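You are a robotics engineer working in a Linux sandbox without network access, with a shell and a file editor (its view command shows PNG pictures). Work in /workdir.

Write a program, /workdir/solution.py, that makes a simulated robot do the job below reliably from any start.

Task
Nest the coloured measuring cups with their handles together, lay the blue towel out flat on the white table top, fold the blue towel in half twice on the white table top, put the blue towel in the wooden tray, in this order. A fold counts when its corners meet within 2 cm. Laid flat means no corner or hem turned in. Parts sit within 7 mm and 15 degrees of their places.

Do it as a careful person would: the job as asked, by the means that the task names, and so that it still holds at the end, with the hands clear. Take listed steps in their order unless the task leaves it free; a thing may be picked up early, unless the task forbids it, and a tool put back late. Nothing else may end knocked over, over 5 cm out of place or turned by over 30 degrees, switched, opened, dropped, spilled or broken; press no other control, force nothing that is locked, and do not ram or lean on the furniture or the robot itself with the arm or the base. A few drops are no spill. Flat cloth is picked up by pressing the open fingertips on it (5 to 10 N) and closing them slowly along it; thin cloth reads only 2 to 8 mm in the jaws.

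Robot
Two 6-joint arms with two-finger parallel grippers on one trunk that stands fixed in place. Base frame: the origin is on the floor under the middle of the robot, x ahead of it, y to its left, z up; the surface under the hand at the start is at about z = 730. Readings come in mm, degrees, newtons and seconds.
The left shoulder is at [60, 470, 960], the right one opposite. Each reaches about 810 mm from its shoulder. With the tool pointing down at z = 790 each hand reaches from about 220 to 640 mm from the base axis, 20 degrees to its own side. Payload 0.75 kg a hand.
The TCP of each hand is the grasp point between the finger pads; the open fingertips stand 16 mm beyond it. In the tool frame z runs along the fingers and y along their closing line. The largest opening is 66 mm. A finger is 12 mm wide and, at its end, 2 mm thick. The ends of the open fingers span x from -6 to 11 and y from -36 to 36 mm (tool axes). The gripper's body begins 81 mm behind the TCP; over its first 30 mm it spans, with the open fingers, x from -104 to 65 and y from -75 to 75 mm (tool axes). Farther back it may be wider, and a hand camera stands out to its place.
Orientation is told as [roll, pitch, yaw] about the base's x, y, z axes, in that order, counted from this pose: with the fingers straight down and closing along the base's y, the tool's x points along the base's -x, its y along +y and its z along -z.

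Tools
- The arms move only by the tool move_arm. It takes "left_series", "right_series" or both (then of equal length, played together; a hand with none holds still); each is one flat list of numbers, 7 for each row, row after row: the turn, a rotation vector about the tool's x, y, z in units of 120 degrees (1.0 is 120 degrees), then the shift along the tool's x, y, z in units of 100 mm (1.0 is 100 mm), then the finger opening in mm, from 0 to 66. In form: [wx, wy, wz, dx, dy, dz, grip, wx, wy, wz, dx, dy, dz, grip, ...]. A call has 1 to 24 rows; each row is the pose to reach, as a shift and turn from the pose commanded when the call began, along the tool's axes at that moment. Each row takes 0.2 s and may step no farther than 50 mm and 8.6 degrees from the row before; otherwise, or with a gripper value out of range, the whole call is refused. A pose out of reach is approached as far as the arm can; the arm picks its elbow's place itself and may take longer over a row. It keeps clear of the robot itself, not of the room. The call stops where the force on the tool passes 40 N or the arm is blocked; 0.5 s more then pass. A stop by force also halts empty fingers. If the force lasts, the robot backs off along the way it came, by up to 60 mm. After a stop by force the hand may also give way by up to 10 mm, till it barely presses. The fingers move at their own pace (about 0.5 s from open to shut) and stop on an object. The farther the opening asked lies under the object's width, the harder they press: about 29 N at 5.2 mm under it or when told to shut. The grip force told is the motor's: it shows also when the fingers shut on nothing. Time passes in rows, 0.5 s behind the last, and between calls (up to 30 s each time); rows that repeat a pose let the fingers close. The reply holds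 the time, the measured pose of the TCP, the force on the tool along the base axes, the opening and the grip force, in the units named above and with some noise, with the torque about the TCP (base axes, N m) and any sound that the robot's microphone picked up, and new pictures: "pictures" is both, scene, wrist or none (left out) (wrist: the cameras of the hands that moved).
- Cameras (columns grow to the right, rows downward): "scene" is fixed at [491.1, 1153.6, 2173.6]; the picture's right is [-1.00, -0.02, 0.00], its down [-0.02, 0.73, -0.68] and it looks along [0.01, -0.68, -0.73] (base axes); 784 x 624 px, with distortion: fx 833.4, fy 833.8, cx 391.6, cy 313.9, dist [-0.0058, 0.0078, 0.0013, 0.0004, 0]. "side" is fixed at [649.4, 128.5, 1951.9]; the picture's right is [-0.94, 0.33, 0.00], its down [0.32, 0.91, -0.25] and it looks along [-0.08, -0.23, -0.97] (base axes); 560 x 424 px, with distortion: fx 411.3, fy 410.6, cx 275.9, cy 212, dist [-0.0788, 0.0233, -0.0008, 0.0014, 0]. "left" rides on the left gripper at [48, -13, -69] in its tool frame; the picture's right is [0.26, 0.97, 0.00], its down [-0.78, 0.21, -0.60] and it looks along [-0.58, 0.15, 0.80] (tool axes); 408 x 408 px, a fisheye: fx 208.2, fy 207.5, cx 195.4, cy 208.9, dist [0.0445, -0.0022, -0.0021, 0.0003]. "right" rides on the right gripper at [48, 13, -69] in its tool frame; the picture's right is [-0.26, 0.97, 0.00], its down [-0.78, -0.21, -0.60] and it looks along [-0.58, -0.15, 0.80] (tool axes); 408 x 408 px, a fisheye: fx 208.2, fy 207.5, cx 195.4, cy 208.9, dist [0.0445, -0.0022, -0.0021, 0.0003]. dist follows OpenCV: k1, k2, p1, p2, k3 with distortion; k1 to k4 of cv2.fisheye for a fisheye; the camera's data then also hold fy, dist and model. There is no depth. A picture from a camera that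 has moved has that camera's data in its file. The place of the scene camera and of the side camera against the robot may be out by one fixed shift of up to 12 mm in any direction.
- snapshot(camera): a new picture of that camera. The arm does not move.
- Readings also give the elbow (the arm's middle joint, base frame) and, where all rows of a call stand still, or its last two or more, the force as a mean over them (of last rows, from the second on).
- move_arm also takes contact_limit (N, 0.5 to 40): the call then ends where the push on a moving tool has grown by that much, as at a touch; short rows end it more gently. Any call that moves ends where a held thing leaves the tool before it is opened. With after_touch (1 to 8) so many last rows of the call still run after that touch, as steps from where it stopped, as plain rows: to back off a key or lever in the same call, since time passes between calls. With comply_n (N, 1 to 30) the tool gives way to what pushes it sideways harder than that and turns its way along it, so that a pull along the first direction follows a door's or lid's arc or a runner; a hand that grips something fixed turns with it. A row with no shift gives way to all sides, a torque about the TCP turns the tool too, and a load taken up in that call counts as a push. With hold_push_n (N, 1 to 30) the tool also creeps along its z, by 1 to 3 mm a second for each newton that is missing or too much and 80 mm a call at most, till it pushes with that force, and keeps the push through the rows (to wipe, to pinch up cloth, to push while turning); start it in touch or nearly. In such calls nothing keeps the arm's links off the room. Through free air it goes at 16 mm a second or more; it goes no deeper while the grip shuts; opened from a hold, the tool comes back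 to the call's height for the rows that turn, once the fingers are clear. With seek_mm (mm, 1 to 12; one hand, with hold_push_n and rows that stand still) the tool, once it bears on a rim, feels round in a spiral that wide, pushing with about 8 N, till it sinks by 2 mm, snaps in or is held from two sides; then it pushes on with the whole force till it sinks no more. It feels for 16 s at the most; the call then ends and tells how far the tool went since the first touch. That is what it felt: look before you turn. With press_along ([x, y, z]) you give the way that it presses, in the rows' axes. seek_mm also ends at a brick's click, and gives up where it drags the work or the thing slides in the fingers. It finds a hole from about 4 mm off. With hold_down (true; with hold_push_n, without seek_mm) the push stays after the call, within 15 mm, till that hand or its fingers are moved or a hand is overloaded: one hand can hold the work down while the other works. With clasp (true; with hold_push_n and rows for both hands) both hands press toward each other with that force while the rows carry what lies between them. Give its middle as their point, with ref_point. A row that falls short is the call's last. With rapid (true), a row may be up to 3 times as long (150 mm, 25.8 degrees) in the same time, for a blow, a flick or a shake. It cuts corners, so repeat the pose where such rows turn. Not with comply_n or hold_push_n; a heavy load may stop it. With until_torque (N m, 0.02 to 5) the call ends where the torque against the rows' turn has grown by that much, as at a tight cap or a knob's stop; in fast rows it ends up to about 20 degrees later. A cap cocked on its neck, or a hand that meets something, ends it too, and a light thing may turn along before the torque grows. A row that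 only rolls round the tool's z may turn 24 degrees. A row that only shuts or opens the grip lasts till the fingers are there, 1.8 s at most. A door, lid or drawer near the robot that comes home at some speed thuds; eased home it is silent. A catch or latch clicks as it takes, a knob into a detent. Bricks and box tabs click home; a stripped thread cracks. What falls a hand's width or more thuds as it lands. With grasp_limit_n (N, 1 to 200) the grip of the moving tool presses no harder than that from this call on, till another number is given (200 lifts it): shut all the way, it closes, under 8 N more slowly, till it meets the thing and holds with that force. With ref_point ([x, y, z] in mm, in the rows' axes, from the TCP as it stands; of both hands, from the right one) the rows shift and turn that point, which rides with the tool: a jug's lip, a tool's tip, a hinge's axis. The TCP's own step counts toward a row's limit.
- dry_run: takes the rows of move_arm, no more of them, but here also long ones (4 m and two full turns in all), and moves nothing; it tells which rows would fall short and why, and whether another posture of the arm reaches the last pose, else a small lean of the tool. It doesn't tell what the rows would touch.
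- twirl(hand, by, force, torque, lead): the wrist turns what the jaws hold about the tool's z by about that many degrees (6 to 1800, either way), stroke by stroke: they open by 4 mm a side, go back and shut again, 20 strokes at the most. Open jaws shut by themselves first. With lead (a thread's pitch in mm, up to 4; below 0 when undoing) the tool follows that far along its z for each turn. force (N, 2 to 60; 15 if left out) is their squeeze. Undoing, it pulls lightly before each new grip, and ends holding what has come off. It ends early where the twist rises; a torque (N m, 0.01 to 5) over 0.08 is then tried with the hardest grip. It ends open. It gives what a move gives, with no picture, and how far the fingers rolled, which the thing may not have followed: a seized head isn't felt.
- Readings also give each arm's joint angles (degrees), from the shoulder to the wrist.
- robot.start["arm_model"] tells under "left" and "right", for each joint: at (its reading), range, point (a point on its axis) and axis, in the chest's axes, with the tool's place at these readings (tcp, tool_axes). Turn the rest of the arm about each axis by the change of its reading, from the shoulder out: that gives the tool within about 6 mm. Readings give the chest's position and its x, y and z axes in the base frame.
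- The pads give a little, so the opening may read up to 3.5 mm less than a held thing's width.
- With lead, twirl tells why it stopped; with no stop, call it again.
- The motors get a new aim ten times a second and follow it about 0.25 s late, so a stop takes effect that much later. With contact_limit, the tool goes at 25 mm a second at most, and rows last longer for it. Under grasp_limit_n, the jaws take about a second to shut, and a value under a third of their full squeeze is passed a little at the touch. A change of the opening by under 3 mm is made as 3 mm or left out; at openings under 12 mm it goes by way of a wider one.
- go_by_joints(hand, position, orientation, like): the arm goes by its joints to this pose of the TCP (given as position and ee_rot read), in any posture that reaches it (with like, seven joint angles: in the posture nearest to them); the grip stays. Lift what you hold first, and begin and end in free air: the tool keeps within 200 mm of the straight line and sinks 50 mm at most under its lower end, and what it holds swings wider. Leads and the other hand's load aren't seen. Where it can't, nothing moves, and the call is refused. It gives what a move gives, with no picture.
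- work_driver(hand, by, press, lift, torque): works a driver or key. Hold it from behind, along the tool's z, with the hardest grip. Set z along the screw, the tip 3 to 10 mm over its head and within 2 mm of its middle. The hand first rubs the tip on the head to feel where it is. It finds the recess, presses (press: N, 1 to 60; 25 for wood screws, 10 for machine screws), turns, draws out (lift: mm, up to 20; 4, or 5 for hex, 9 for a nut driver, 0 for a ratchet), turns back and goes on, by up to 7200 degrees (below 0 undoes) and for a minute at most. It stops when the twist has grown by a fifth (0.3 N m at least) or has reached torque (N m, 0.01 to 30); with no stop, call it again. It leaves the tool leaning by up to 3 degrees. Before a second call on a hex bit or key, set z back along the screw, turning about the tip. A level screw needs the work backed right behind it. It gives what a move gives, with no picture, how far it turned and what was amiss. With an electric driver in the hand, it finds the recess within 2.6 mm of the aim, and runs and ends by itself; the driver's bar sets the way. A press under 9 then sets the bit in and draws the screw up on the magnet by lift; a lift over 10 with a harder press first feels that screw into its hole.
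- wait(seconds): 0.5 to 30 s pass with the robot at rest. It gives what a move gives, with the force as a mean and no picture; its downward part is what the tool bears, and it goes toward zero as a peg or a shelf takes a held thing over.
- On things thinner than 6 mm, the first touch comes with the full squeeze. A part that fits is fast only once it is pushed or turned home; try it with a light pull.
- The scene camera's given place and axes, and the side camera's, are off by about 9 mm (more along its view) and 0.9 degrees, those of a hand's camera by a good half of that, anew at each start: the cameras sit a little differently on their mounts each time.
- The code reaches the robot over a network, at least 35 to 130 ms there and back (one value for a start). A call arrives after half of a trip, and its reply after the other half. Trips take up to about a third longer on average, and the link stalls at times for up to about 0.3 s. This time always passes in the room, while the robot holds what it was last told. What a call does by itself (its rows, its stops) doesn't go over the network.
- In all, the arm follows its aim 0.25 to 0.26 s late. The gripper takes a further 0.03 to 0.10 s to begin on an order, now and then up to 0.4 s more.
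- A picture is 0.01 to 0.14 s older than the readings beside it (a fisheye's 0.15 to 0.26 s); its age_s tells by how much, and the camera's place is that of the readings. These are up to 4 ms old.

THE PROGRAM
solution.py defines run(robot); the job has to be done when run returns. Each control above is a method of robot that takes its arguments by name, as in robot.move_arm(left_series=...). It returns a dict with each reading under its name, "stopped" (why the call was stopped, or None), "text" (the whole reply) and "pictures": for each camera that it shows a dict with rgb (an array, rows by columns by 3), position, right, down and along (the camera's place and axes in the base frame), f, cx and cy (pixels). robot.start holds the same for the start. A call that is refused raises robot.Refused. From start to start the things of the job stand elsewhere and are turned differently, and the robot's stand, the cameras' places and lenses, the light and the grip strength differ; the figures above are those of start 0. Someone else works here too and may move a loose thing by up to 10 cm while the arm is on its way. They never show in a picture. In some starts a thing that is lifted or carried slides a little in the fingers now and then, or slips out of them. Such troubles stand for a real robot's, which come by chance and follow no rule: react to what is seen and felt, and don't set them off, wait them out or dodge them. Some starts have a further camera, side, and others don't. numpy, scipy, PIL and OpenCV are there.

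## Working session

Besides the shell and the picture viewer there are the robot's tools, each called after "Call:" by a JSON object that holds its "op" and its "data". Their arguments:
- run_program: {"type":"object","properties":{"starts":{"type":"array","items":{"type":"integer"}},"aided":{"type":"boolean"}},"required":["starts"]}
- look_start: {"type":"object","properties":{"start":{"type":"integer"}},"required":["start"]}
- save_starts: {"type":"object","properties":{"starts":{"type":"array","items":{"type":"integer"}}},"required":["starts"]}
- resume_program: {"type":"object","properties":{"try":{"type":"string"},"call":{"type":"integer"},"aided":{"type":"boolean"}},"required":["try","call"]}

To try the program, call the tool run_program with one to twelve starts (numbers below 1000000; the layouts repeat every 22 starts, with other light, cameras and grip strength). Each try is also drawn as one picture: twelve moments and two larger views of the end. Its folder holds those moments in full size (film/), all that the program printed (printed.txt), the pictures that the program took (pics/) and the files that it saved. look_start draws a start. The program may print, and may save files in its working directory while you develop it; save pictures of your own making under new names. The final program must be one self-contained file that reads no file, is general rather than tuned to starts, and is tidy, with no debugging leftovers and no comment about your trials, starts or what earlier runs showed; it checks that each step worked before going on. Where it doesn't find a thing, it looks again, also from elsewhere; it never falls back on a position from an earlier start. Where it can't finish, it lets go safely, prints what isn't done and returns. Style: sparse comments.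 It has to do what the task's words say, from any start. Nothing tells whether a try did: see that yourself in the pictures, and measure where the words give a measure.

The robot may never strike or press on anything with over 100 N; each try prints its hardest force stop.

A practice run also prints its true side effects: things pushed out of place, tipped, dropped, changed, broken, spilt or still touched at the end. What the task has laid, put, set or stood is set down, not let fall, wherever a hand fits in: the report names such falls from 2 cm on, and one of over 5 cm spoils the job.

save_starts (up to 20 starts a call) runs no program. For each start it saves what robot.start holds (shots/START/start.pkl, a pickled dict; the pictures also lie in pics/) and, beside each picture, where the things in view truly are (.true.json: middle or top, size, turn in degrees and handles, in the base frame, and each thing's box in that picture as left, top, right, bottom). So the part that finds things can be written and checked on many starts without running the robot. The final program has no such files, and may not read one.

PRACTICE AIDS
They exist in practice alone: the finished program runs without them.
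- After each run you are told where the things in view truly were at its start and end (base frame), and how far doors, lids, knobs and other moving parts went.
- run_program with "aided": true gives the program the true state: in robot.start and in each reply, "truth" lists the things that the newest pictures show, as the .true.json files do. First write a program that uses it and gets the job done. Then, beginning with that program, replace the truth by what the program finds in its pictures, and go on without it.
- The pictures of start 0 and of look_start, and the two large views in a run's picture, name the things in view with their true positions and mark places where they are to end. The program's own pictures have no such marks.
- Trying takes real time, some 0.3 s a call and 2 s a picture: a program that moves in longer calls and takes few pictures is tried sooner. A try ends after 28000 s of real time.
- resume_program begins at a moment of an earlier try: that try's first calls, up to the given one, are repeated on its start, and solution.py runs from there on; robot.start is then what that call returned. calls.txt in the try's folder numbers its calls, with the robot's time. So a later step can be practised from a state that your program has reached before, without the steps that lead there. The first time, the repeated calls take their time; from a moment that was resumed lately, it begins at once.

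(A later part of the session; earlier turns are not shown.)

```bash
cd /workdir; cat src/p6_hands.py src/p9_run.py dev/e3.py; cat tmp/sq.py
```

```text
# ---------------------------------------------------------------- handling cloth

PINCH = 50.0
NIP = 7.5
PRESS = 5.0


def fingertips(point, yaw, lean=0.0, toward=None):
    """The tool's pose that has the ends of its fingers at point."""
    return hand_pose(point + UP * 6 * abs(math.sin(math.radians(lean))), yaw, lean, toward) @ pose((-PAD, 0, -TIP))


def tip_of(T):
    return carry(T, (PAD, 0, TIP))


def yaw_at(arm, T):
    """The hand's yaw, counted the way its wrist has turned to it."""
    azimuth = bearing(T[:3, 3] - arm.shoulder)
    return azimuth + wrap(bearing(T[:3, 1]) - 90 - azimuth)


def tilted(T, angle, toward):
    """Turns the tool about its fingertips so that they point more toward the given bearing."""
    return pose(tip_of(T), turn(angle * heading(toward - 90))) @ pose(-tip_of(T)) @ T


def outstretched(arm, T):
    """Leans the tool away from the shoulder as far as the reach demands."""
    toward = bearing(tip_of(T) - arm.shoulder)
    for angle in range(max(0, int(tip_of(T)[2] - arm.shoulder[2]) // 6), 112, 2):
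        if strain(arm, tilted(T, angle, toward)) < 563:
            break
    return tilted(T, angle, toward)


def rolled(arm, T, toward):
    """Like outstretched, but as far as possible by tilting toward the given bearing alone."""
    options = [tilted(T, angle, toward) for angle in range(0, 60, 2)]
    return outstretched(arm, min(options, key=lambda option: max(562, strain(arm, option))))


def jaws(outer, inward, opening, roll, lean=0.0):
    """The tool's pose with one fingertip at outer and the other inward of it, raised by the roll."""
    between = math.cos(math.radians(roll)) * heading(inward) + math.sin(math.radians(roll)) * UP
    return tilted(fingertips(outer + between * opening / 2, inward - 90, lean), roll, inward)


def astride(pin, inward, opening, thickness, lean=0.0):
    """One fingertip on the folded towel at pin, the other on the table outside its edge."""
    roll = math.degrees(math.asin(min(0.37, thickness / opening)))
    return jaws(pin - opening * math.cos(math.radians(roll)) * heading(inward), inward, opening, roll, lean)


def stroke(rig, paths, openings, push):
    """Presses the fingertips down while they slide through the poses and the openings."""
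    aims, grips, closing = {}, {}, openings[-1] < openings[0]
    for arm, path in paths.items():
        goals = [arm.goal]
        for T in path:
            goals.append(arm.solve(T, goals[-1]))
            if goals[-1] is None:
                raise Trouble(f"the {arm.name} hand cannot reach {T[:3, 3].round()}")
        aims[arm] = arm.aims(goals[:1], push / 2) + arm.aims(goals[:1] * 2 + goals[1:], push)
        grips[arm] = np.r_[[arm.grip] * 3, openings]
    rig.send(aims, grips, landed=True, grasp_limit_n=200 if closing else NIP)


def nip(rig, arms):
    """Shuts the fingers on a ridge of cloth, gently so as not to snarl it; a thick one needs more."""
    for force in (NIP, 16):
        if arms:
            rig.send({arm: [arm.aim] * 3 for arm in arms}, {arm: [0] * 3 for arm in arms}, landed=True, grasp_limit_n=force)
        arms = [arm for arm in arms if arm.width > 6.5]


def steps(start, end):
    """Openings from start to end, in steps that the gripper makes properly."""
    return np.linspace(start, end, int(abs(end - start) / 4.9) + 1)[1:]


def rub(rig, arms, opening, push=PRESS, slide=0 * UP):
    """Opens or shuts the fingers along the cloth while the hands slide by the given amount."""
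    openings = steps(arms[0].grip, opening)
    shares = np.arange(1, len(openings) + 1) / len(openings)
    stroke(rig, {arm: [shifted(arm.wanted(), slide * s) for s in shares] for arm in arms}, openings, push)


def hover(rig, poses, opening):
    for arm in poses:
        arm.grip = opening
    bring(rig, {arm: shifted(T, UP * 80) for arm, T in poses.items()})
    rig.follow({arm: [shifted(T, UP * h) for h in (55, 38)] for arm, T in poses.items()})


def alight(rig, poses):
    """Comes down from hovering until the fingertips just touch."""
    rig.lower(poses, [20, 10, 2], step=4.6)


def scoop(rig, arm, pin, inward, opening, thickness, push):
    """Takes a crease: one fingertip holds the towel down at pin while the other slides under it."""
    openings = steps(opening, max(11, opening - 52))
    lean = next((lean for lean in range(0, 40, 3) if strain(arm, astride(pin, inward, openings[-1], thickness, lean)) < 570), 40)
    start = {arm: astride(pin, inward, opening, thickness, lean)}
    hover(rig, start, opening)
    alight(rig, start)
    stroke(rig, {arm: [shifted(astride(pin, inward, opening, thickness, lean), UP * 2) for opening in openings]}, openings, push)
    nip(rig, [arm])
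    if not arm.holds():
        raise Trouble("the crease did not come between the fingers")
    return lean


def bring(rig, poses):
    goals = {arm: reach_for(arm, T) for arm, T in poses.items()}
    if any(q is None for q in goals.values()):
        raise Trouble("a place is out of reach")
    rig.travel(goals)


def rise(rig, arms, height=70.0):
    rig.follow({arm: [shifted(arm.wanted(), UP * h) for h in (8, 25, height)] for arm in arms})


def sweep(rig, stations, step=20.0):
    """Takes the hands through a list of stations, each a pose per arm, and checks that they still hold."""
    rig.follow({arm: [station[arm] for station in stations] for arm in stations[0]}, step=step)
    if not all(arm.holds() for arm in stations[0]):
        raise Trouble("the towel slipped")


def tauten(rig, pair, width, limit, step):
    """Draws the hands apart until the cloth holds them back. pair gives their poses for a width."""
    while True:
        sweep(rig, [pair(width)], 30)
        span = norm(tip_of(rig.left.tool()) - tip_of(rig.right.tool()))
        print('      span', round(width), round(width - span, 1), rig.left.force[1], rig.right.force[1])  # DEBUG
        if width - span > 8 or width >= limit:
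            return min(width, span + 5)
        width = min(width + step, limit)


def draping(hang, run):
    """Distances and heights along which hanging cloth is laid so that its lower end trails all the time."""
    heights = np.array([1.13, 1.03, 0.97, 0.915, 0.75, 0.5, 0.26, 0.1]) * hang
    trailing = np.array([0, 0, 0.12, 0.2, 0.445, 0.725, 0.91, 0.98]) * hang
    return list(zip(trailing + np.array([0, 0.2, 0.4, 0.6, 0.7, 0.8, 0.9, 0.95]) * (run - hang), heights))


# ---------------------------------------------------------------- the job

def run(robot):
    rig = Rig(robot)
    nesting = Nesting(rig)
    towel = Towel(rig, nesting.cups)
    todo = [("nesting the cups", nesting.finish, nesting.let_go),
            ("spreading, folding and stowing the towel", towel.finish, towel.let_go),
            ("the last check of the cups", nesting.check, nesting.let_go)]
    try:
        while todo:
            todo[0][1]()
            park(rig, *rig.arms)
            todo.pop(0)
        print("Done.")
    except (Trouble, robot.Refused) as trouble:
        print(f"Not done ({trouble}):", "; ".join(name for name, _, _ in todo))
        with contextlib.suppress(Trouble, robot.Refused):
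            todo[0][2]()
            park(rig, *rig.arms)
import random, traceback, os
OUT=[]
def own(o): return np.array(o['own_corners'])
def pairs(o):
    c=own(o); return max(round(norm(c[0]-c[3])),round(norm(c[1]-c[2]))),max(round(norm(c[0]-c[1])),round(norm(c[2]-c[3])))
Rig0,Nesting0,Towel0,run0=Rig,Nesting,Towel,run
def mark(rec,m): OUT.append(m); print('##',m,len(rec.log)-1,round(rec.t),truth_of(rec))
class Rig(Rig0):
    def __init__(s,rec): Rig0.__init__(s,rec); rec.rig=s
class Nesting(Nesting0):
    def survey(s): Nesting0.survey(s); keep(s,'survey.pkl')
    def finish(s): Nesting0.finish(s); keep(s); mark(s.rig.robot,f'N{round(s.rig.robot.t)}/{len(s.failed)}')
    def fetch(s,cup): mark(s.rig.robot,'fetch'); Nesting0.fetch(s,cup)
    def adjust(s,*a):
        r=Nesting0.adjust(s,*a)
        if r and a: mark(s.rig.robot,'nudge')
        return r
class Towel(Towel0):
    used=None; o=None
    def mark(s,m): mark(s.rig.robot,m)
    def scan(s):
        chart=Towel0.scan(s); rec=s.rig.robot; s.o=o=truth_towel(rec); share=chart.area/LENGTH/WIDTH; used,s.used=s.used,None
        note(rec,'scan',share=share,used=used,laid=list(s.laid),truth=o)
        if used=='rough': s.mark('r')
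        elif used in('F','P'): s.mark(used+(str(flaw(o).max()) if o else ''))
        elif used=='h': s.mark('h'+(str(min(pairs(o))) if o else ''))
        elif used=='q': s.mark('q'+(str(spread4(own(o))) if o else ''))
        return chart
    def trail(s):
        l=Towel0.trail(s); s.mark('t'); return l
    def lies_flat(s,chart,roughly=0):
        r=Towel0.lies_flat(s,chart,roughly)
        if not roughly: note(s.rig.robot,'flat',ok=r,flaw=s.o and flaw(s.o),far=chart.flaws(*SIZES[0])); OUT[-1]+='+' if r else '-'
        return r
    def folded(s,chart,folds):
        r=Towel0.folded(chart,folds); note(s.rig.robot,'folded',folds=folds,ok=r,flaws=chart.flaws(*SIZES[folds]),truth=truth_towel(s.rig.robot)); OUT[-1]+='+' if r else '-'
        return r
    def pat(s,box): Towel0.pat(s,box); s.used='P'
    def fold_once(s,chart): note(s.rig.robot,'fold1',box=chart.rectangle()); Towel0.fold_once(s,chart); s.used='h'
    def fold_again(s,box): note(s.rig.robot,'fold2',box=box); Towel0.fold_again(s,box); s.used='q'
    def stow(s,box): note(s.rig.robot,'stow',box=box); Towel0.stow(s,box); OUT.append('s')
    def stowed(s):
        ok=Towel0.stowed(s); o=truth_towel(s.rig.robot); note(s.rig.robot,'stowed',ok=ok,truth=o,tray=s.tray); OUT.pop()
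        s.mark(f"s{spread4(own(o)) if o else ''}{'+' if ok else '-'}"); return ok
    def recover(s):
        import sys; e=sys.exc_info()[1]
        note(s.rig.robot,'trouble',e=str(e)); s.used=None; s.mark('!'+str(e)[4:16].replace(' ','_'))
        Towel0.recover(s)
def run(robot):
    global QUIET; QUIET=True
    rec=Rec(robot); rec.limit=LIMIT
    try: run0(rec)
    except Timeout: OUT.append('TIMEOUT')
    except Exception as e: print(traceback.format_exc()); OUT.append('CRASH '+repr(e)[:60])
    finally: rec.save(); pickle.dump(RES,open('res.pkl','wb')); say(' '.join(OUT))
LIMIT=1750
exec(open('/workdir/tmp/rs.py').read())
ims=[]
for r in sys.argv[1:]:
    r,*rng=r.split(':'); R=res(r); G=gauge(r); log=load(r); VV=views_of(log); S=[x for x in R if x['label'] in('scan','end','hem')]
    if rng: S=S[int(rng[0]):int(rng[1])]
    for n,s in enumerate(S):
        V=[balance(v) for v in VV if v.j<=s['call']][-4 if s['label']=='scan' else -2:]; ch=Chart(V); o=s.get('truth') or s['o']
        ims.append(label(cv2.resize(draw(ch,V,o and carry(G,o['own_corners']),xr=(720,170),yr=(260,-440)),(308,242),interpolation=cv2.INTER_AREA),f"{r[9:]} {s['label']} {s.get('used') or ''} {s['t']:.0f} {s.get('score',0) and round(s['score'],2) or ''}"))
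sheet(ims[:25],5)
```

```bash
cd /workdir; sed -n 270,296p src/p7_towel.py; python3 tmp/sq.py 073_start69 >/dev/null; cp tmp/m.png tmp/m69.png; python3 tmp/sq.py 073_start76 > /dev/null; cp tmp/m.png tmp/m76.png; grep '^##' runs/073_start69/dbg.txt | cut -c1-60; echo; grep '^##' runs/073_start76/dbg.txt | cut -c1-60
```

```text
            d, n = heading(angle), heading(angle + 90)
            for x, y in itertools.product(range(390, 461, 10), range(-120, -29, 5)):
                middle = np.array([x, y, TABLE])
                sides = middle + s[..., None] * d + t[..., None] * n
                camera = middle - 110 * d + (LENGTH / 2 + 45) * n
                ends = {arm: middle - side * 126 * d for arm, side in self.sides.items()}
                ends = {arm: fingertips(end, angle, self.crease_lean(arm, end, angle)) for arm, end in ends.items()}
                far_corner = norm((middle + WIDTH / 2 * d + LENGTH / 2 * n - self.rig.left.shoulder)[:2])
                margins = np.array([on_map(free, sides).min(), 15 + on_map(free, camera[None, None]).min(),
                                    sides[..., 0].min() - self.near + 15, max(10, 655 - far_corner),
                                    590 - max(strain(arm, T) for arm, T in ends.items()), 20 + 2 * clearance(ends[self.rig.left]), -45 - y])
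                best = max(best, (-np.exp(-margins / 10).sum(), (middle, angle)), key=lambda option: option[0])
        return best[1]

    def corner_grips(self, chart, corners, hem):
        """Pinches at the corners whose ridges run along the hem between them, or None."""
        poses = {}
        for arm, corner in corners.items():
            bites = sorted(self.bites(chart, corner), key=lambda bite: -abs(heading(bite[1]) @ hem))
            poses[arm] = self.pinch_pose(arm, bites, 30, (0, 180))
        return None if any(T is None for T in poses.values()) else poses

    def holding(self, hem, middle, angle, slack):
        """The distance at which the hands about stretch the hem, and their poses as they carry it across the given place."""
        rig, d, n = self.rig, heading(angle), heading(angle + 90)
        yaws = {arm: side * np.clip(side * (yaw_at(arm, arm.wanted()) + wrap(angle - 90 - bearing(hem))), -170, 100)
                for arm, side in self.sides.items()}
## N481/0 339 481 open 0.18 top 814.0 sides (141, 87, 222, 1
## t 370 537 open 0.36 top 849.0 sides (183, 157, 253, 228) 
## r 460 671 open 0.64 top 784.0 sides (318, 213, 306, 102) 
## F78 486 713 open 0.85 top 757.0 sides (298, 293, 366, 247
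## F85 513 756 open 0.86 top 752.0 sides (293, 283, 366, 250
## r 539 796 open 0.89 top 760.0 sides (432, 290, 382, 250) 
## !nch_missed_t 548 815 open 0.93 top 752.0 sides (434, 268
## !_stopped:_st 572 845 open 0.9 top 802.0 sides (427, 233,
## F146 615 905 open 0.85 top 750.0 sides (429, 150, 410, 27
## !_stopped:_st 632 932 open 0.15 top 1064.0 sides (245, 22
## t 661 987 open 0.2 top 823.0 sides (77, 218, 157, 48) dia
## t 692 1044 open 0.39 top 851.0 sides (334, 122, 316, 123)
## r 751 1129 open 0.79 top 753.0 sides (427, 169, 406, 184)
## r 778 1169 open 0.67 top 763.0 sides (412, 148, 410, 149)
## r 805 1217 open 0.52 top 774.0 sides (377, 155, 418, 118)
## r 831 1256 open 0.85 top 756.0 sides (428, 218, 415, 235)
## F6 860 1306 open 1.0 top 738.0 sides (434, 297, 432, 294)
## P8 876 1330 open 1.0 top 737.0 sides (433, 297, 437, 293)
## h9 900 1371 open 0.52 top 743.0 sides (8, 298, 9, 294) di
## t 916 1405 open 0.29 top 819.0 sides (44, 261, 77, 239) d
## t 947 1462 open 0.33 top 853.0 sides (322, 132, 251, 203)
## r 1016 1560 open 0.8 top 764.0 sides (391, 185, 402, 207)
## r 1042 1603 open 0.66 top 772.0 sides (393, 163, 406, 146
## r 1068 1644 open 0.82 top 754.0 sides (432, 213, 414, 184
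## F15 1095 1688 open 1.0 top 747.0 sides (436, 292, 419, 28
## P9 1111 1711 open 1.0 top 748.0 sides (437, 294, 428, 288

## N341/0 243 341 open 0.19 top 813.0 sides (144, 100, 224, 
## t 275 396 open 0.43 top 834.0 sides (309, 125, 179, 64) d
## t 310 459 open 0.3 top 834.0 sides (159, 64, 298, 126) di
## t 338 507 open 0.29 top 850.0 sides (329, 60, 281, 94) di
## t 368 564 open 0.33 top 844.0 sides (343, 44, 221, 172) d
## t 427 658 open 0.43 top 853.0 sides (280, 164, 270, 87) d
## r 499 765 open 0.49 top 770.0 sides (323, 209, 311, 70) d
## r 527 815 open 0.52 top 765.0 sides (311, 202, 301, 76) d
## r 556 861 open 0.48 top 762.0 sides (346, 128, 415, 69) d
## !nch_missed_t 566 886 open 0.48 top 760.0 sides (355, 129
## r 603 939 open 0.51 top 766.0 sides (339, 156, 411, 207) 
## r 632 990 open 0.73 top 770.0 sides (423, 121, 409, 198) 
## r 658 1032 open 0.75 top 756.0 sides (432, 119, 418, 211)
## F108 687 1079 open 0.87 top 759.0 sides (431, 181, 432, 2
## r 714 1122 open 0.81 top 765.0 sides (419, 244, 426, 207)
## F6 741 1166 open 1.0 top 737.0 sides (432, 297, 435, 293)
## P5 757 1190 open 1.0 top 737.0 sides (433, 297, 435, 292)
## h11 781 1234 open 0.51 top 747.0 sides (11, 296, 6, 294) 
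## q25 829 1312 open 0.27 top 753.0 sides (25, 14, 9, 20) di
## s39- 862 1370 open 0.27 top 769.0 sides (29, 15, 15, 27) 
## t 887 1414 open 0.22 top 832.0 sides (113, 89, 44, 44) di
## t 916 1465 open 0.19 top 818.0 sides (112, 70, 36, 46) di
## t 944 1516 open 0.38 top 838.0 sides (304, 71, 338, 54) d
## !_stopped:_st 998 1594 open 0.15 top 823.0 sides (70, 75,
## t 1022 1640 open 0.35 top 834.0 sides (242, 105, 392, 76)
## t 1051 1692 open 0.35 top 850.0 sides (148, 20, 312, 167)
```

View /workdir/tmp/m69.png

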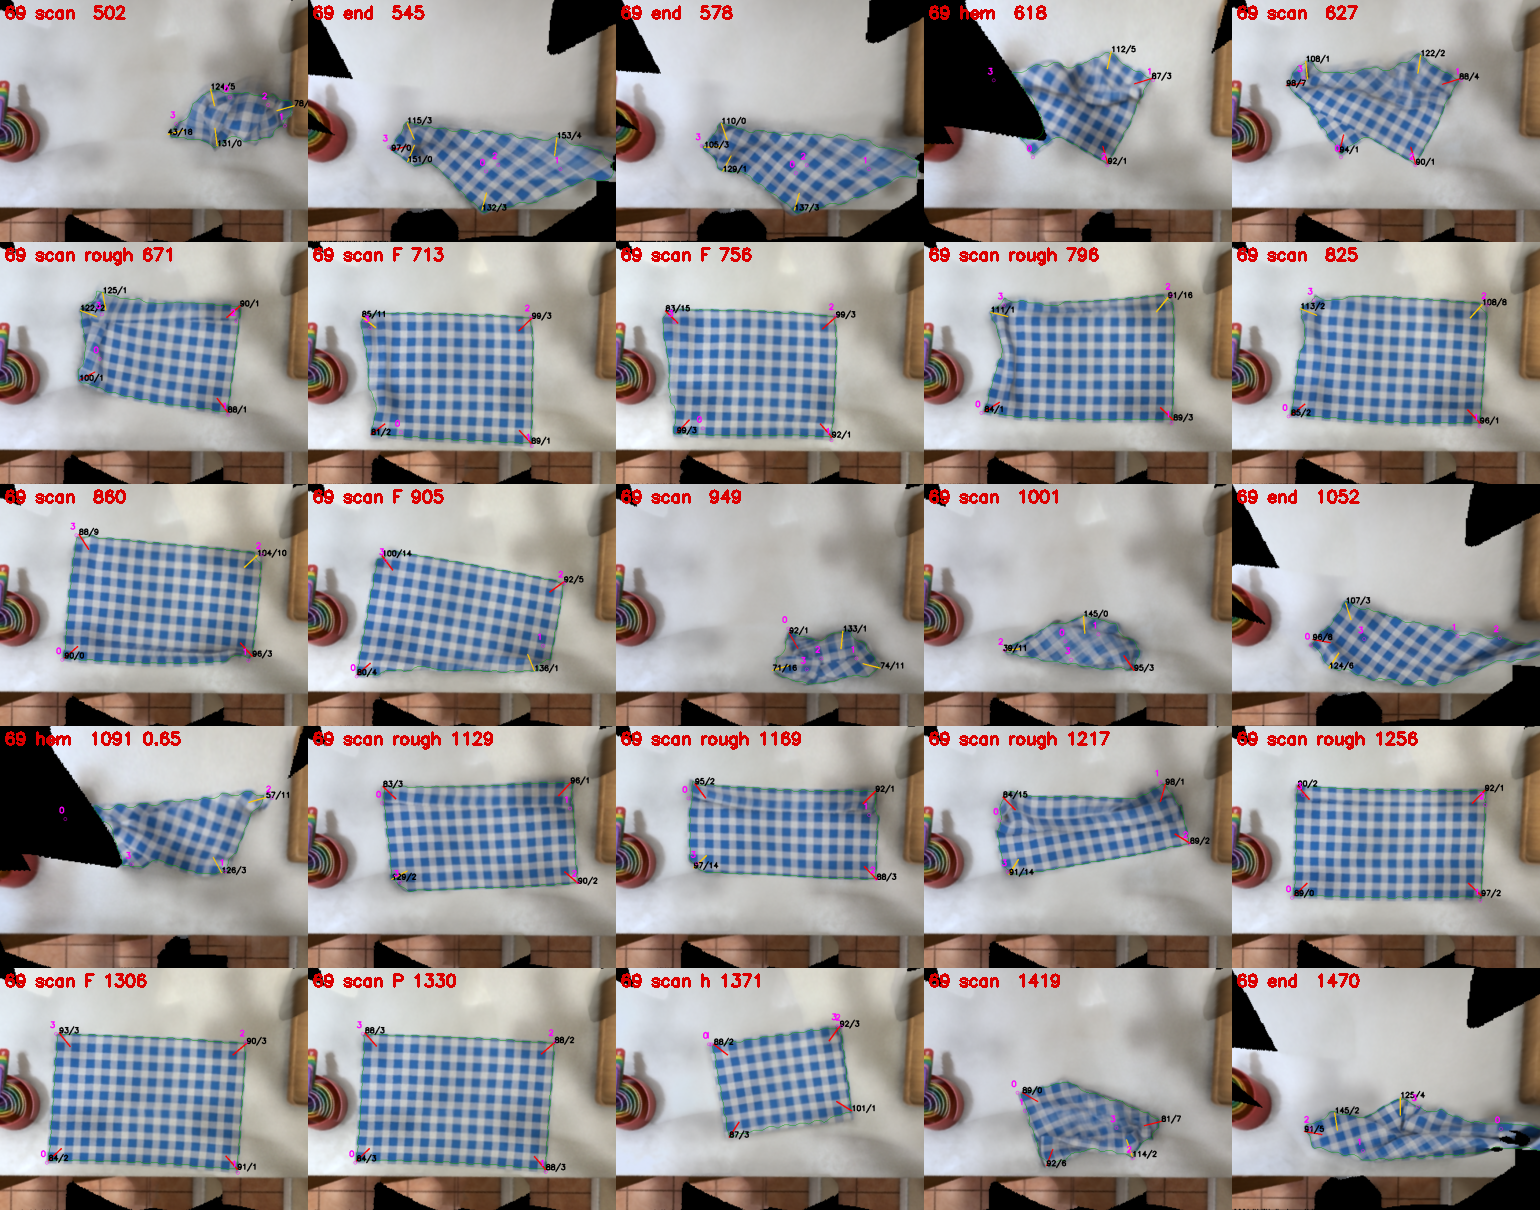

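View /workdir/tmp/m76.png

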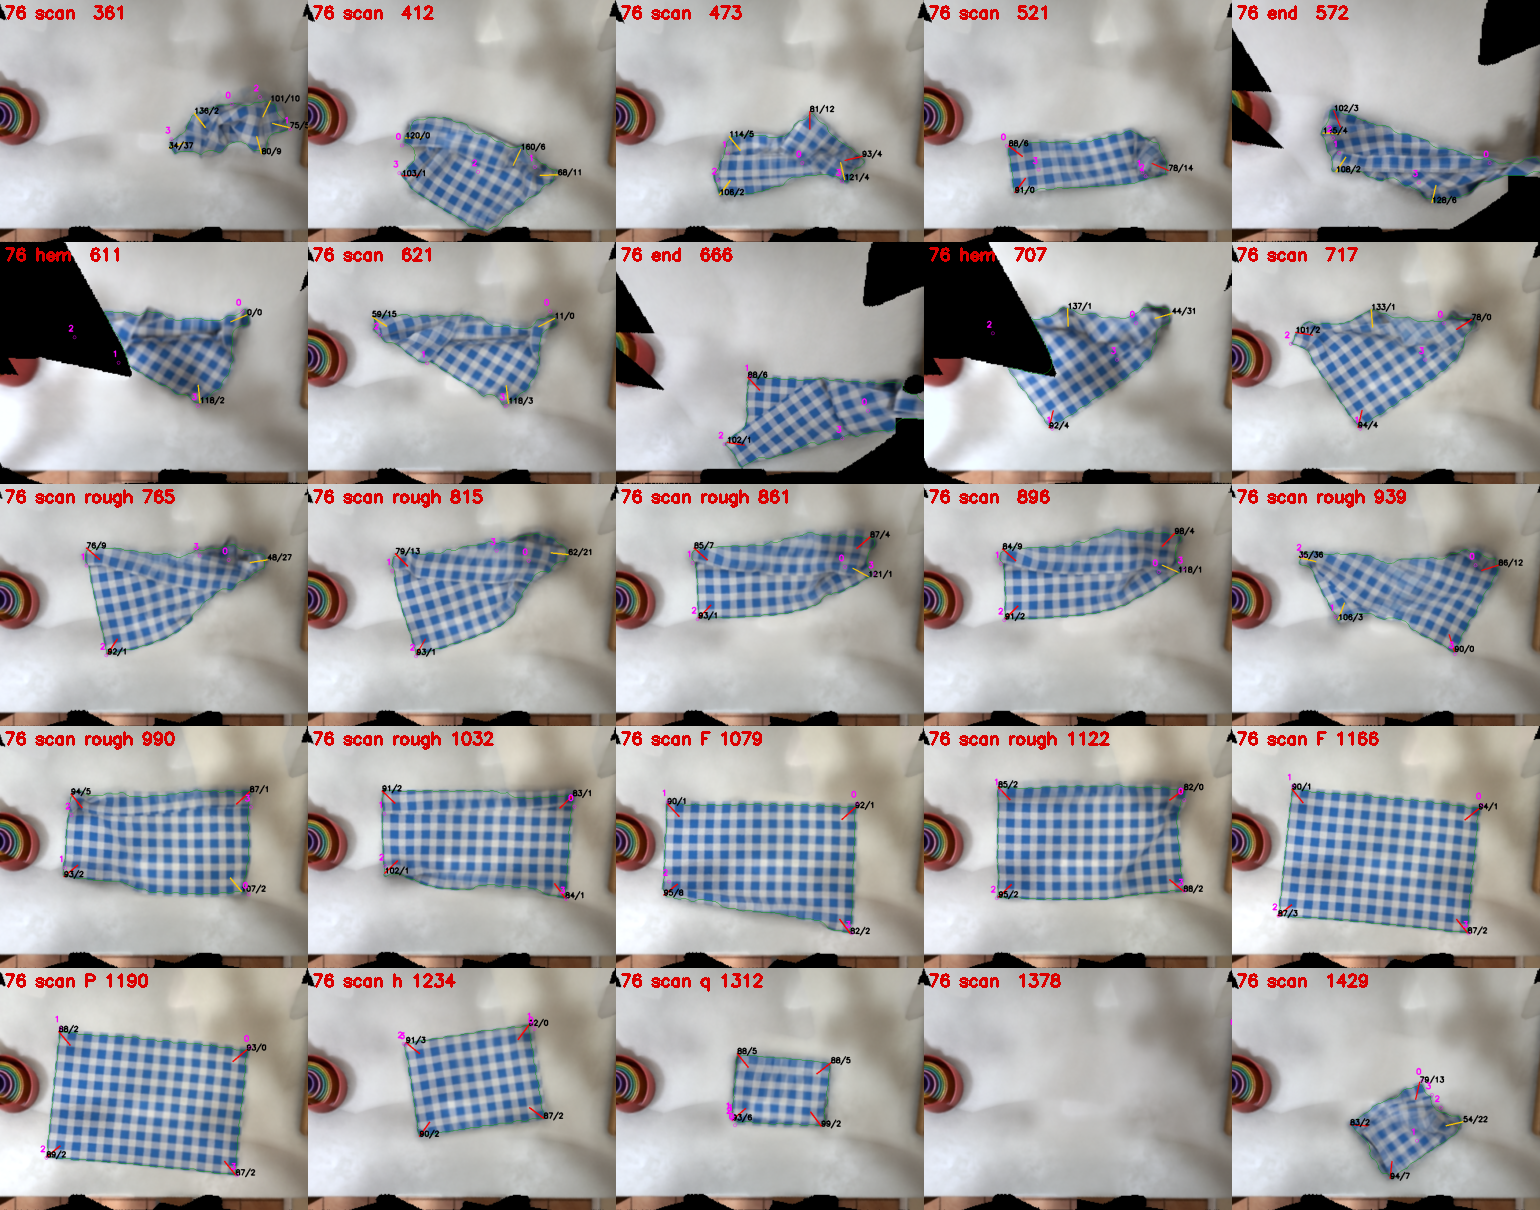

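```bash
cd /workdir; grep -E '^##|hem |flaws|shut|span|stopped|slip' runs/073_start69/dbg.txt | sed -n '8,130p' | cut -c1-190
```

```text
      span 338 -5.1 -7.4 1.3
      span 356 -5.1 -7.5 2.4
      span 374 -3.8 -6.8 2.6
      span 392 -3.3 -6.8 3.0
      span 410 -1.2 -8.2 4.7
      span 428 0.6 -8.9 5.7
      span 446 3.1 -10.7 6.4
      span 455 5.4 -11.0 8.1
   flaws [175.  216.4 423.5 242.8] 43 [ 3.  0.  2. 32.] [-1.  1.  4. 44.]
   hem [ 540.5 -256.3] [581.   92.6] 0.4 True False 35
   hem [ 540.5 -256.3] [526.1 136.6] 0.33 True True 47
   hem [581.   92.6] [ 540.5 -256.3] 0.07 False True 35
   hem [581.   92.6] [ 347.2 -157.2] 0.54 False True 71
   hem [526.1 136.6] [ 540.5 -256.3] 0.3 True True 47
   hem [526.1 136.6] [ 347.2 -157.2] 0.86 True True 48
   hem [ 347.2 -157.2] [581.   92.6] 0.44 True False 71
   hem [ 347.2 -157.2] [526.1 136.6] 0.14 True True 48
STOP stopped in row 11 (right hand): the held thing left the tool
STOP stopped (right hand): the held thing left the tool; the comm
   shut [('left', array([538., 106., 732.]), 4.0, 9.4), ('right', array([ 380., -160.,  730.]), 3.1, 7.0)]
      span 313 -3.7 -4.0 2.5
      span 322 1.1 -12.0 7.8
      span 331 6.8 1.7 9.8
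      span 340 13.1 -17.0 12.3
## r 460 671 open 0.64 top 784.0 sides (318, 213, 306, 102) diag (322, 366) [[453, 36, 731], [329, -257, 737], [541, -274, 733], [554, 32, 744]]
   flaws [348.9 242.7 318.5 201.5] 12 [ 7.  2.  0. 38.] [-0.  1.  1. -9.]
   hem [ 574.9 -284.7] [564.7  78.3] 0.78 True False 32
   hem [ 574.9 -284.7] [406.5  80.2] 0.27 True True 106
   hem [605.3  27.2] [ 333.7 -257.5] 0.27 False True 110
   hem [564.7  78.3] [ 574.9 -284.7] 0.16 False True 32
   hem [564.7  78.3] [ 333.7 -257.5] 0.38 False True 108
   hem [406.5  80.2] [ 574.9 -284.7] 0.28 True True 106
   hem [406.5  80.2] [ 333.7 -257.5] 0.88 True True 14
   hem [ 333.7 -257.5] [605.3  27.2] 0.24 True False 110
   hem [ 333.7 -257.5] [564.7  78.3] 0.35 True False 108
   hem [ 333.7 -257.5] [406.5  80.2] 0.06 True True 14
   shut [('left', array([430.,  62., 730.]), 12.4, 14.0), ('right', array([ 363., -250.,  730.]), 2.9, 8.8)]
      span 363 17.1 -9.4 4.4
## F78 486 713 open 0.85 top 757.0 sides (298, 293, 366, 247) diag (394, 454) [[286, 50, 731], [257, -247, 735], [550, -243, 732], [522, 122, 744]]
   flaws [364.6 283.6 392.1 280.4] 18 [ 9.  1.  9. 12.] [ 1.  1.  2. 15.]
   hem [ 546.6 -248.1] [550.5 138.1] 0.93 True False 11
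   hem [ 546.6 -248.1] [282.8 117.3] 0.24 True True 137
   hem [550.5 138.1] [ 546.6 -248.1] 0.03 False True 11
   hem [282.8 117.3] [ 546.6 -248.1] 0.24 True True 137
   hem [282.8 117.3] [ 263.  -247.1] 0.94 True True 3
   hem [ 263.  -247.1] [282.8 117.3] 0.0 True True 3
STOP stopped in row 11 (right hand): the held thing left the tool
STOP stopped (right hand): the held thing left the tool; the comm
STOP stopped (left hand): the held thing left the tool; the comma
   shut [('left', array([309., 103., 730.]), 4.3, 8.7), ('right', array([ 291., -237.,  730.]), 2.9, 6.2)]
      span 384 18.8 -9.0 5.7
## F85 513 756 open 0.86 top 752.0 sides (293, 283, 366, 250) diag (394, 446) [[295, 64, 731], [270, -228, 733], [553, -234, 732], [535, 131, 744]]
   flaws [352.1 272.4 394.5 286. ] 9 [9. 2. 9. 7.] [-6.  0.  2. 14.]
   hem [ 549.5 -239. ] [564.  148.2] 0.93 True True 9
   hem [ 549.5 -239. ] [286.7 122. ] 0.21 True True 139
   hem [564.  148.2] [ 549.5 -239. ] 0.01 True True 9
   hem [286.7 122. ] [ 549.5 -239. ] 0.22 True True 139
   hem [286.7 122. ] [ 277.2 -230.1] 0.94 True True 4
   hem [ 277.2 -230.1] [286.7 122. ] 0.0 True True 4
   shut [('left', array([538., 128., 731.]), 7.6, 17.7), ('right', array([ 524., -222.,  730.]), 2.7, 16.7)]
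      span 354 0.9 -4.7 4.9
      span 363 6.8 -15.0 9.9
      span 372 12.1 -17.4 12.5
## r 539 796 open 0.89 top 760.0 sides (432, 290, 382, 250) diag (507, 466) [[329, 131, 731], [310, -301, 735], [600, -298, 731], [574, 83, 731]]
   flaws [429.6 286.1 411.1 257.7] 30 [6. 2. 5. 4.] [ 1.  4. 18. 17.]
   hem [ 593.6 -293.6] [561.4 109.1] 0.86 False False 21
   hem [561.4 109.1] [ 593.6 -293.6] 0.05 False False 21
   hem [334.8 122.6] [ 316.4 -306. ] 0.9 True True 10
   hem [ 316.4 -306. ] [334.8 122.6] 0.02 True True 10
   shut [('left', array([360., 106., 730.]), 0.0, 14.7), ('right', array([ 344., -295.,  730.]), 2.7, 16.7)]
## !nch_missed_t 548 815 open 0.93 top 752.0 sides (434, 268, 395, 267) diag (516, 469) [[323, 132, 730], [311, -302, 731], [579, -316, 731], [585, 79, 731]]
   flaws [428.8 271.6 416.4 258.1] 13 [ 5.  6.  2. 12.] [ 2.  0. 12.  6.]
   hem [ 577.7 -307.9] [569.3 104.9] 0.9 False False 25
   hem [569.3 104.9] [ 577.7 -307.9] 0.18 False False 25
   hem [327.2 125.9] [ 309.2 -302.6] 0.92 True True 8
   hem [ 309.2 -302.6] [327.2 125.9] 0.01 True True 8
STOP stopped in row 6 (right hand): the held thing left the tool;
   shut [('left', array([356., 112., 730.]), 5.8, 7.8), ('right', array([ 340., -293.,  730.]), 5.4, 18.9)]
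STOP stopped in row 4 (left hand): the held thing left the tool; 
move stopped: stopped in row 4 (left hand): the held thing left the tool; the commanded pose is now the measured one
## !_stopped:_st 572 845 open 0.9 top 802.0 sides (427, 233, 425, 285) diag (513, 481) [[317, 119, 731], [332, -306, 766], [561, -332, 731], [601, 91, 731]]
   flaws [429.5 214.7 420.4 285.8] 12 [ 0. 32.  2.  2.] [ -0. -12.  13.   6.]
   hem [ 558.3 -324.4] [605.6  81.2] 0.94 False True 6
   hem [605.6  81.2] [ 558.3 -324.4] 0.0 True False 6
   hem [324.6 113.5] [ 329.1 -313. ] 0.85 True True 16
   hem [ 329.1 -313. ] [324.6 113.5] 0.07 True True 16
STOP stopped in row 11 (right hand): the held thing left the tool
STOP stopped (left hand): the held thing left the tool; the comma
   shut [('left', array([356., 101., 730.]), 2.9, 8.8), ('right', array([ 362., -304.,  730.]), 3.4, 6.6)]
      span 398 -1.7 4.4 -3.0
      span 409 -0.9 -8.9 4.5
## F146 615 905 open 0.85 top 750.0 sides (429, 150, 410, 270) diag (517, 407) [[280, 151, 731], [354, -272, 731], [496, -319, 731], [543, 88, 731]]
   flaws [431.9 205.8 429.9 303.7] 24 [27. 20.  2.  4.] [14. 11.  4. 21.]
   hem [ 497.8 -321.4] [557.4  91.7] 0.93 True True 15
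   hem [557.4  91.7] [ 497.8 -321.4] 0.04 True True 15
   hem [557.4  91.7] [ 295.5 -254.4] 0.35 True False 117
   hem [286.7 149.2] [ 295.5 -254.4] 0.73 True False 15
   hem [ 295.5 -254.4] [557.4  91.7] 0.32 False True 117
   hem [ 295.5 -254.4] [286.7 149.2] 0.0 False True 15
   shut [('left', array([534.,  76., 732.]), 4.5, 5.6), ('right', array([ 466., -302.,  730.]), 5.0, 5.0)]
      span 384 -3.3 0.2 -0.1
      span 393 0.2 -9.4 4.3
      span 402 6.2 -12.2 7.1
      span 411 12.1 -14.7 10.5
STOP stopped in row 3 (left hand): the held thing left the tool; 
move stopped: stopped in row 3 (left hand): the held thing left the tool; the commanded pose is now the measured one
## !_stopped:_st 632 932 open 0.15 top 1064.0 sides (245, 228, 336, 92) diag (377, 185) [[390, -128, 731], [317, -345, 817], [321, -327, 1044], [312, -175, 745]]
   flaws [283.4 156.4 113.3 112.5] 22 [25. 43. 15. 24.] [ 20.  36.   4. -13.]
   shut [('right', array([ 320., -310.,  730.]), 6.1, 15.4)]
## t 661 987 open 0.2 top 823.0 sides (77, 218, 157, 48) diag (141, 80) [[362, -58, 731], [371, -134, 733], [337, 81, 732], [319, -74, 745]]
   flaws [334.3 175.4  13.2 225.9] -4 [55. 15. 77. 62.] [ 18.  10. -32.  -7.]
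STOP stopped in row 11 (right hand): the held thing left the tool
   shut [('right', array([354.,  26., 731.]), 4.0, 8.1)]
## t 692 1044 open 0.39 top 851.0 sides (334, 122, 316, 123) diag (434, 211) [[352, 84, 743], [376, -249, 731], [373, -345, 807], [367, -38, 734]]
   shut [('left', array([368.,  48., 730.]), 11.3, 15.5)]
      span 389 2.5 -7.6 0.2
      span 407 1.9 -7.6 2.7
      span 425 4.5 -7.9 2.3
      span 443 3.9 -7.0 2.6
      span 455 5.0 -8.0 3.5
   shut [('right', array([ 416., -230.,  730.]), 2.5, 8.2)]
      span 357 2.3 -0.1 1.1
      span 366 3.0 -5.3 3.2
```

```bash
cd /workdir; for d in runs/055_start*; do echo $d $(tail -1 $d/printed.txt | cut -c1-200); done; grep -h '^##' runs/055_start72/dbg.txt | cut -c1-50 | tr '\n' ';'
```

```text
runs/055_start64 N426/0 !the_towel t344 t408 t354 t404 t444 r t458 r F1/2/2/1 h8 (13,54,L) q40 !_of_reach !_of_reach !_of_reach !_of_reach !_of_reach !_of_reach !_of_reach !_of_reach !_of_reach !_of_reach !_of_reach !
runs/055_start65 N396/1 t384 t492 r F0/8/1/16 r F1/9/3/8 h34 h43 (17,66,T) q54 !_of_reach !_of_reach !_of_reach !_of_reach !_of_reach !_of_reach !_of_reach !_of_reach !_of_reach !_of_reach !_of_reach !_of_reach !_of_r
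runs/055_start66 N375/1 t372 t384 t228 t286 t444 r F3/0/4/0 h9 (9,54,T) q222 !_of_reach !_of_reach !_of_reach !_of_reach !_of_reach !_of_reach !_of_reach !_of_reach !_of_reach !_of_reach !_of_reach !_of_reach !_of_rea
runs/055_start67 N433/2 t178 t430 r !the_towel !the_towel !the_towel r F3/44/2/159 r F1/6/1/4 h11 h48 (17,66,L) !e_fingers (13,66,T) q74 !_of_reach !_of_reach !_of_reach !_of_reach !_of_reach !_of_reach !_of_reach !_o
runs/055_start68 N391/0 t394 r r r r r F1/4/5/2 h31 (13,54,T) q163 !_of_reach !_of_reach !_of_reach !_of_reach !_of_reach !_of_reach !_of_reach !_of_reach !_of_reach !_of_reach !_of_reach !_of_reach !_of_reach !_of_re
runs/055_start69 END the cups are not nested
runs/055_start70 N356/0 t322 t364 t348 t460 !sured_one r F53/3/6/12 r F8/8/1/14 r F1/6/4/20 h32 (5,54,L) q184 !_of_reach !_of_reach !_of_reach !_of_reach !_of_reach !_of_reach !_of_reach !_of_reach !_of_reach !_of_rea
runs/055_start71 N448/1 t300 t422 !the_towel r r r r r F1/11/2/8 r F1/6/1/6 h7 !sured_one END
runs/055_start72 N332/1 t354 t402 r F0/4/6/8 h34 (5,54,T) q179 !_of_reach !_of_reach !_of_reach !_of_reach !_of_reach !_of_reach !_of_reach !_of_reach !_of_reach !_of_reach !_of_reach !_of_reach !_of_reach !_of_reach
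runs/055_start73 N476/1 t342 t394 t320 t416 !the_towel t342 t386 r F0/3/4/1 h18 h64 (17,66,L) !sured_one (13,66,L) END
runs/055_start74 N398/0 t446 r t396 t452 t436 !the_towel !the_towel !the_towel !the_towel !sured_one r F6/1/1/4 h2 (13,54,T) q16 !_of_reach !_of_reach !_of_reach !_of_reach !_of_reach !_of_reach !_of_reach !_of_reach
runs/055_start75 N405/1 t306 t356 t366 t402 r F1/6/4/1 !_of_reach !_of_reach !_of_reach !_of_reach !_of_reach !_of_reach !_of_reach !_of_reach !_of_reach !_of_reach !_of_reach !_of_reach !_of_reach !_of_reach !_of_rea
## N332/1 252 332 open 0.19 top 813.0 sides (153, ;## t354 280 378 open 0.26 top 858.0 sides (340, 19;## t402 308 428 open 0.32 top 837.0 sides (292, 13;## r 375 524 open 0.81 top 748.0 sides (427, 184, ;## F0/4/6/8 402 568 open 1.0 top 743.0 sides (433,;## h34 443 621 open 0.52 top 740.0 sides (7, 297, ;## q179 473 664 open 0.29 top 776.0 sides (115, 19;## !_of_reach 480 675 open 0.29 top 776.0 sides (1;## !_of_reach 489 684 open 0.29 top 776.0 sides (1;## !_of_reach 498 692 open 0.29 top 776.0 sides (1;## !_of_reach 513 709 open 0.29 top 776.0 sides (1;## !_of_reach 522 718 open 0.29 top 776.0 sides (1;## !_of_reach 531 726 open 0.29 top 776.0 sides (1;## !_of_reach 540 733 open 0.29 top 776.0 sides (1;## !_of_reach 549 742 open 0.29 top 776.0 sides (1;## !_of_reach 558 749 open 0.29 top 776.0 sides (1;## !_of_reach 567 757 open 0.29 top 776.0 sides (1;## !_of_reach 576 766 open 0.29 top 776.0 sides (1;## !_of_reach 591 783 open 0.29 top 776.0 sides (1;## !_of_reach 606 802 open 0.29 top 776.0 sides (1;## !_of_reach 615 810 open 0.29 top 776.0 sides (1;## !_of_reach 624 818 open 0.29 top 776.0 sides (1;## !_of_reach 639 836 open 0.29 top 776.0 sides (1;## !_of_reach 648 845 open 0.29 top 776.0 sides (1;## !_of_reach 663 862 open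 0.29 top 776.0 sides (1;## !_of_reach 672 871 open 0.29 top 776.0 sides (1;## !_of_reach 687 889 open 0.29 top 776.0 sides (1;## !_of_reach 702 908 open 0.29 top 776.0 sides (1;## !_of_reach 717 927 open 0.29 top 776.0 sides (1;## !_of_reach 732 946 open 0.29 top 776.0 sides (1;## !_of_reach 741 954 open 0.29 top 776.0 sides (1;## !_of_reach 750 962 open 0.29 top 776.0 sides (1;## !_of_reach 765 980 open 0.29 top 776.0 sides (1;## !_of_reach 780 999 open 0.29 top 776.0 sides (1;## !_of_reach 795 1017 open 0.29 top 776.0 sides (;## !_of_reach 810 1035 open 0.29 top 776.0 sides (;## !_of_reach 819 1044 open 0.29 top 776.0 sides (;## !_of_reach 834 1062 open 0.29 top 776.0 sides (;## !_of_reach 849 1081 open 0.29 top 776.0 sides (;## !_of_reach 864 1100 open 0.29 top 776.0 sides (;## !_of_reach 879 1118 open 0.29 top 776.0 sides (;## !_of_reach 894 1136 open 0.29 top 776.0 sides (;## !_of_reach 909 1154 open 0.29 top 776.0 sides (;## !_of_reach 924 1173 open 0.29 top 776.0 sides (;## !_of_reach 939 1191 open 0.29 top 776.0 sides (;## !_of_reach 954 1208 open 0.29 top 776.0 sides (;## !! the tray 954 1208 open 0.29 top 776.0 sides ;## t400 979 1249 open 0.36 top 832.0 sides (346, 7;## t342 1038 1345 open 0.28 top 845.0 sides (330, ;## t374 1066 1393 open 0.33 top 836.0 sides (249, ;## t366 1095 1442 open 0.38 top 861.0 sides (379, ;## t410 1123 1490 open 0.33 top 844.0 sides (356, ;## t426 1182 1583 open 0.39 top 841.0 sides (378, ;
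```

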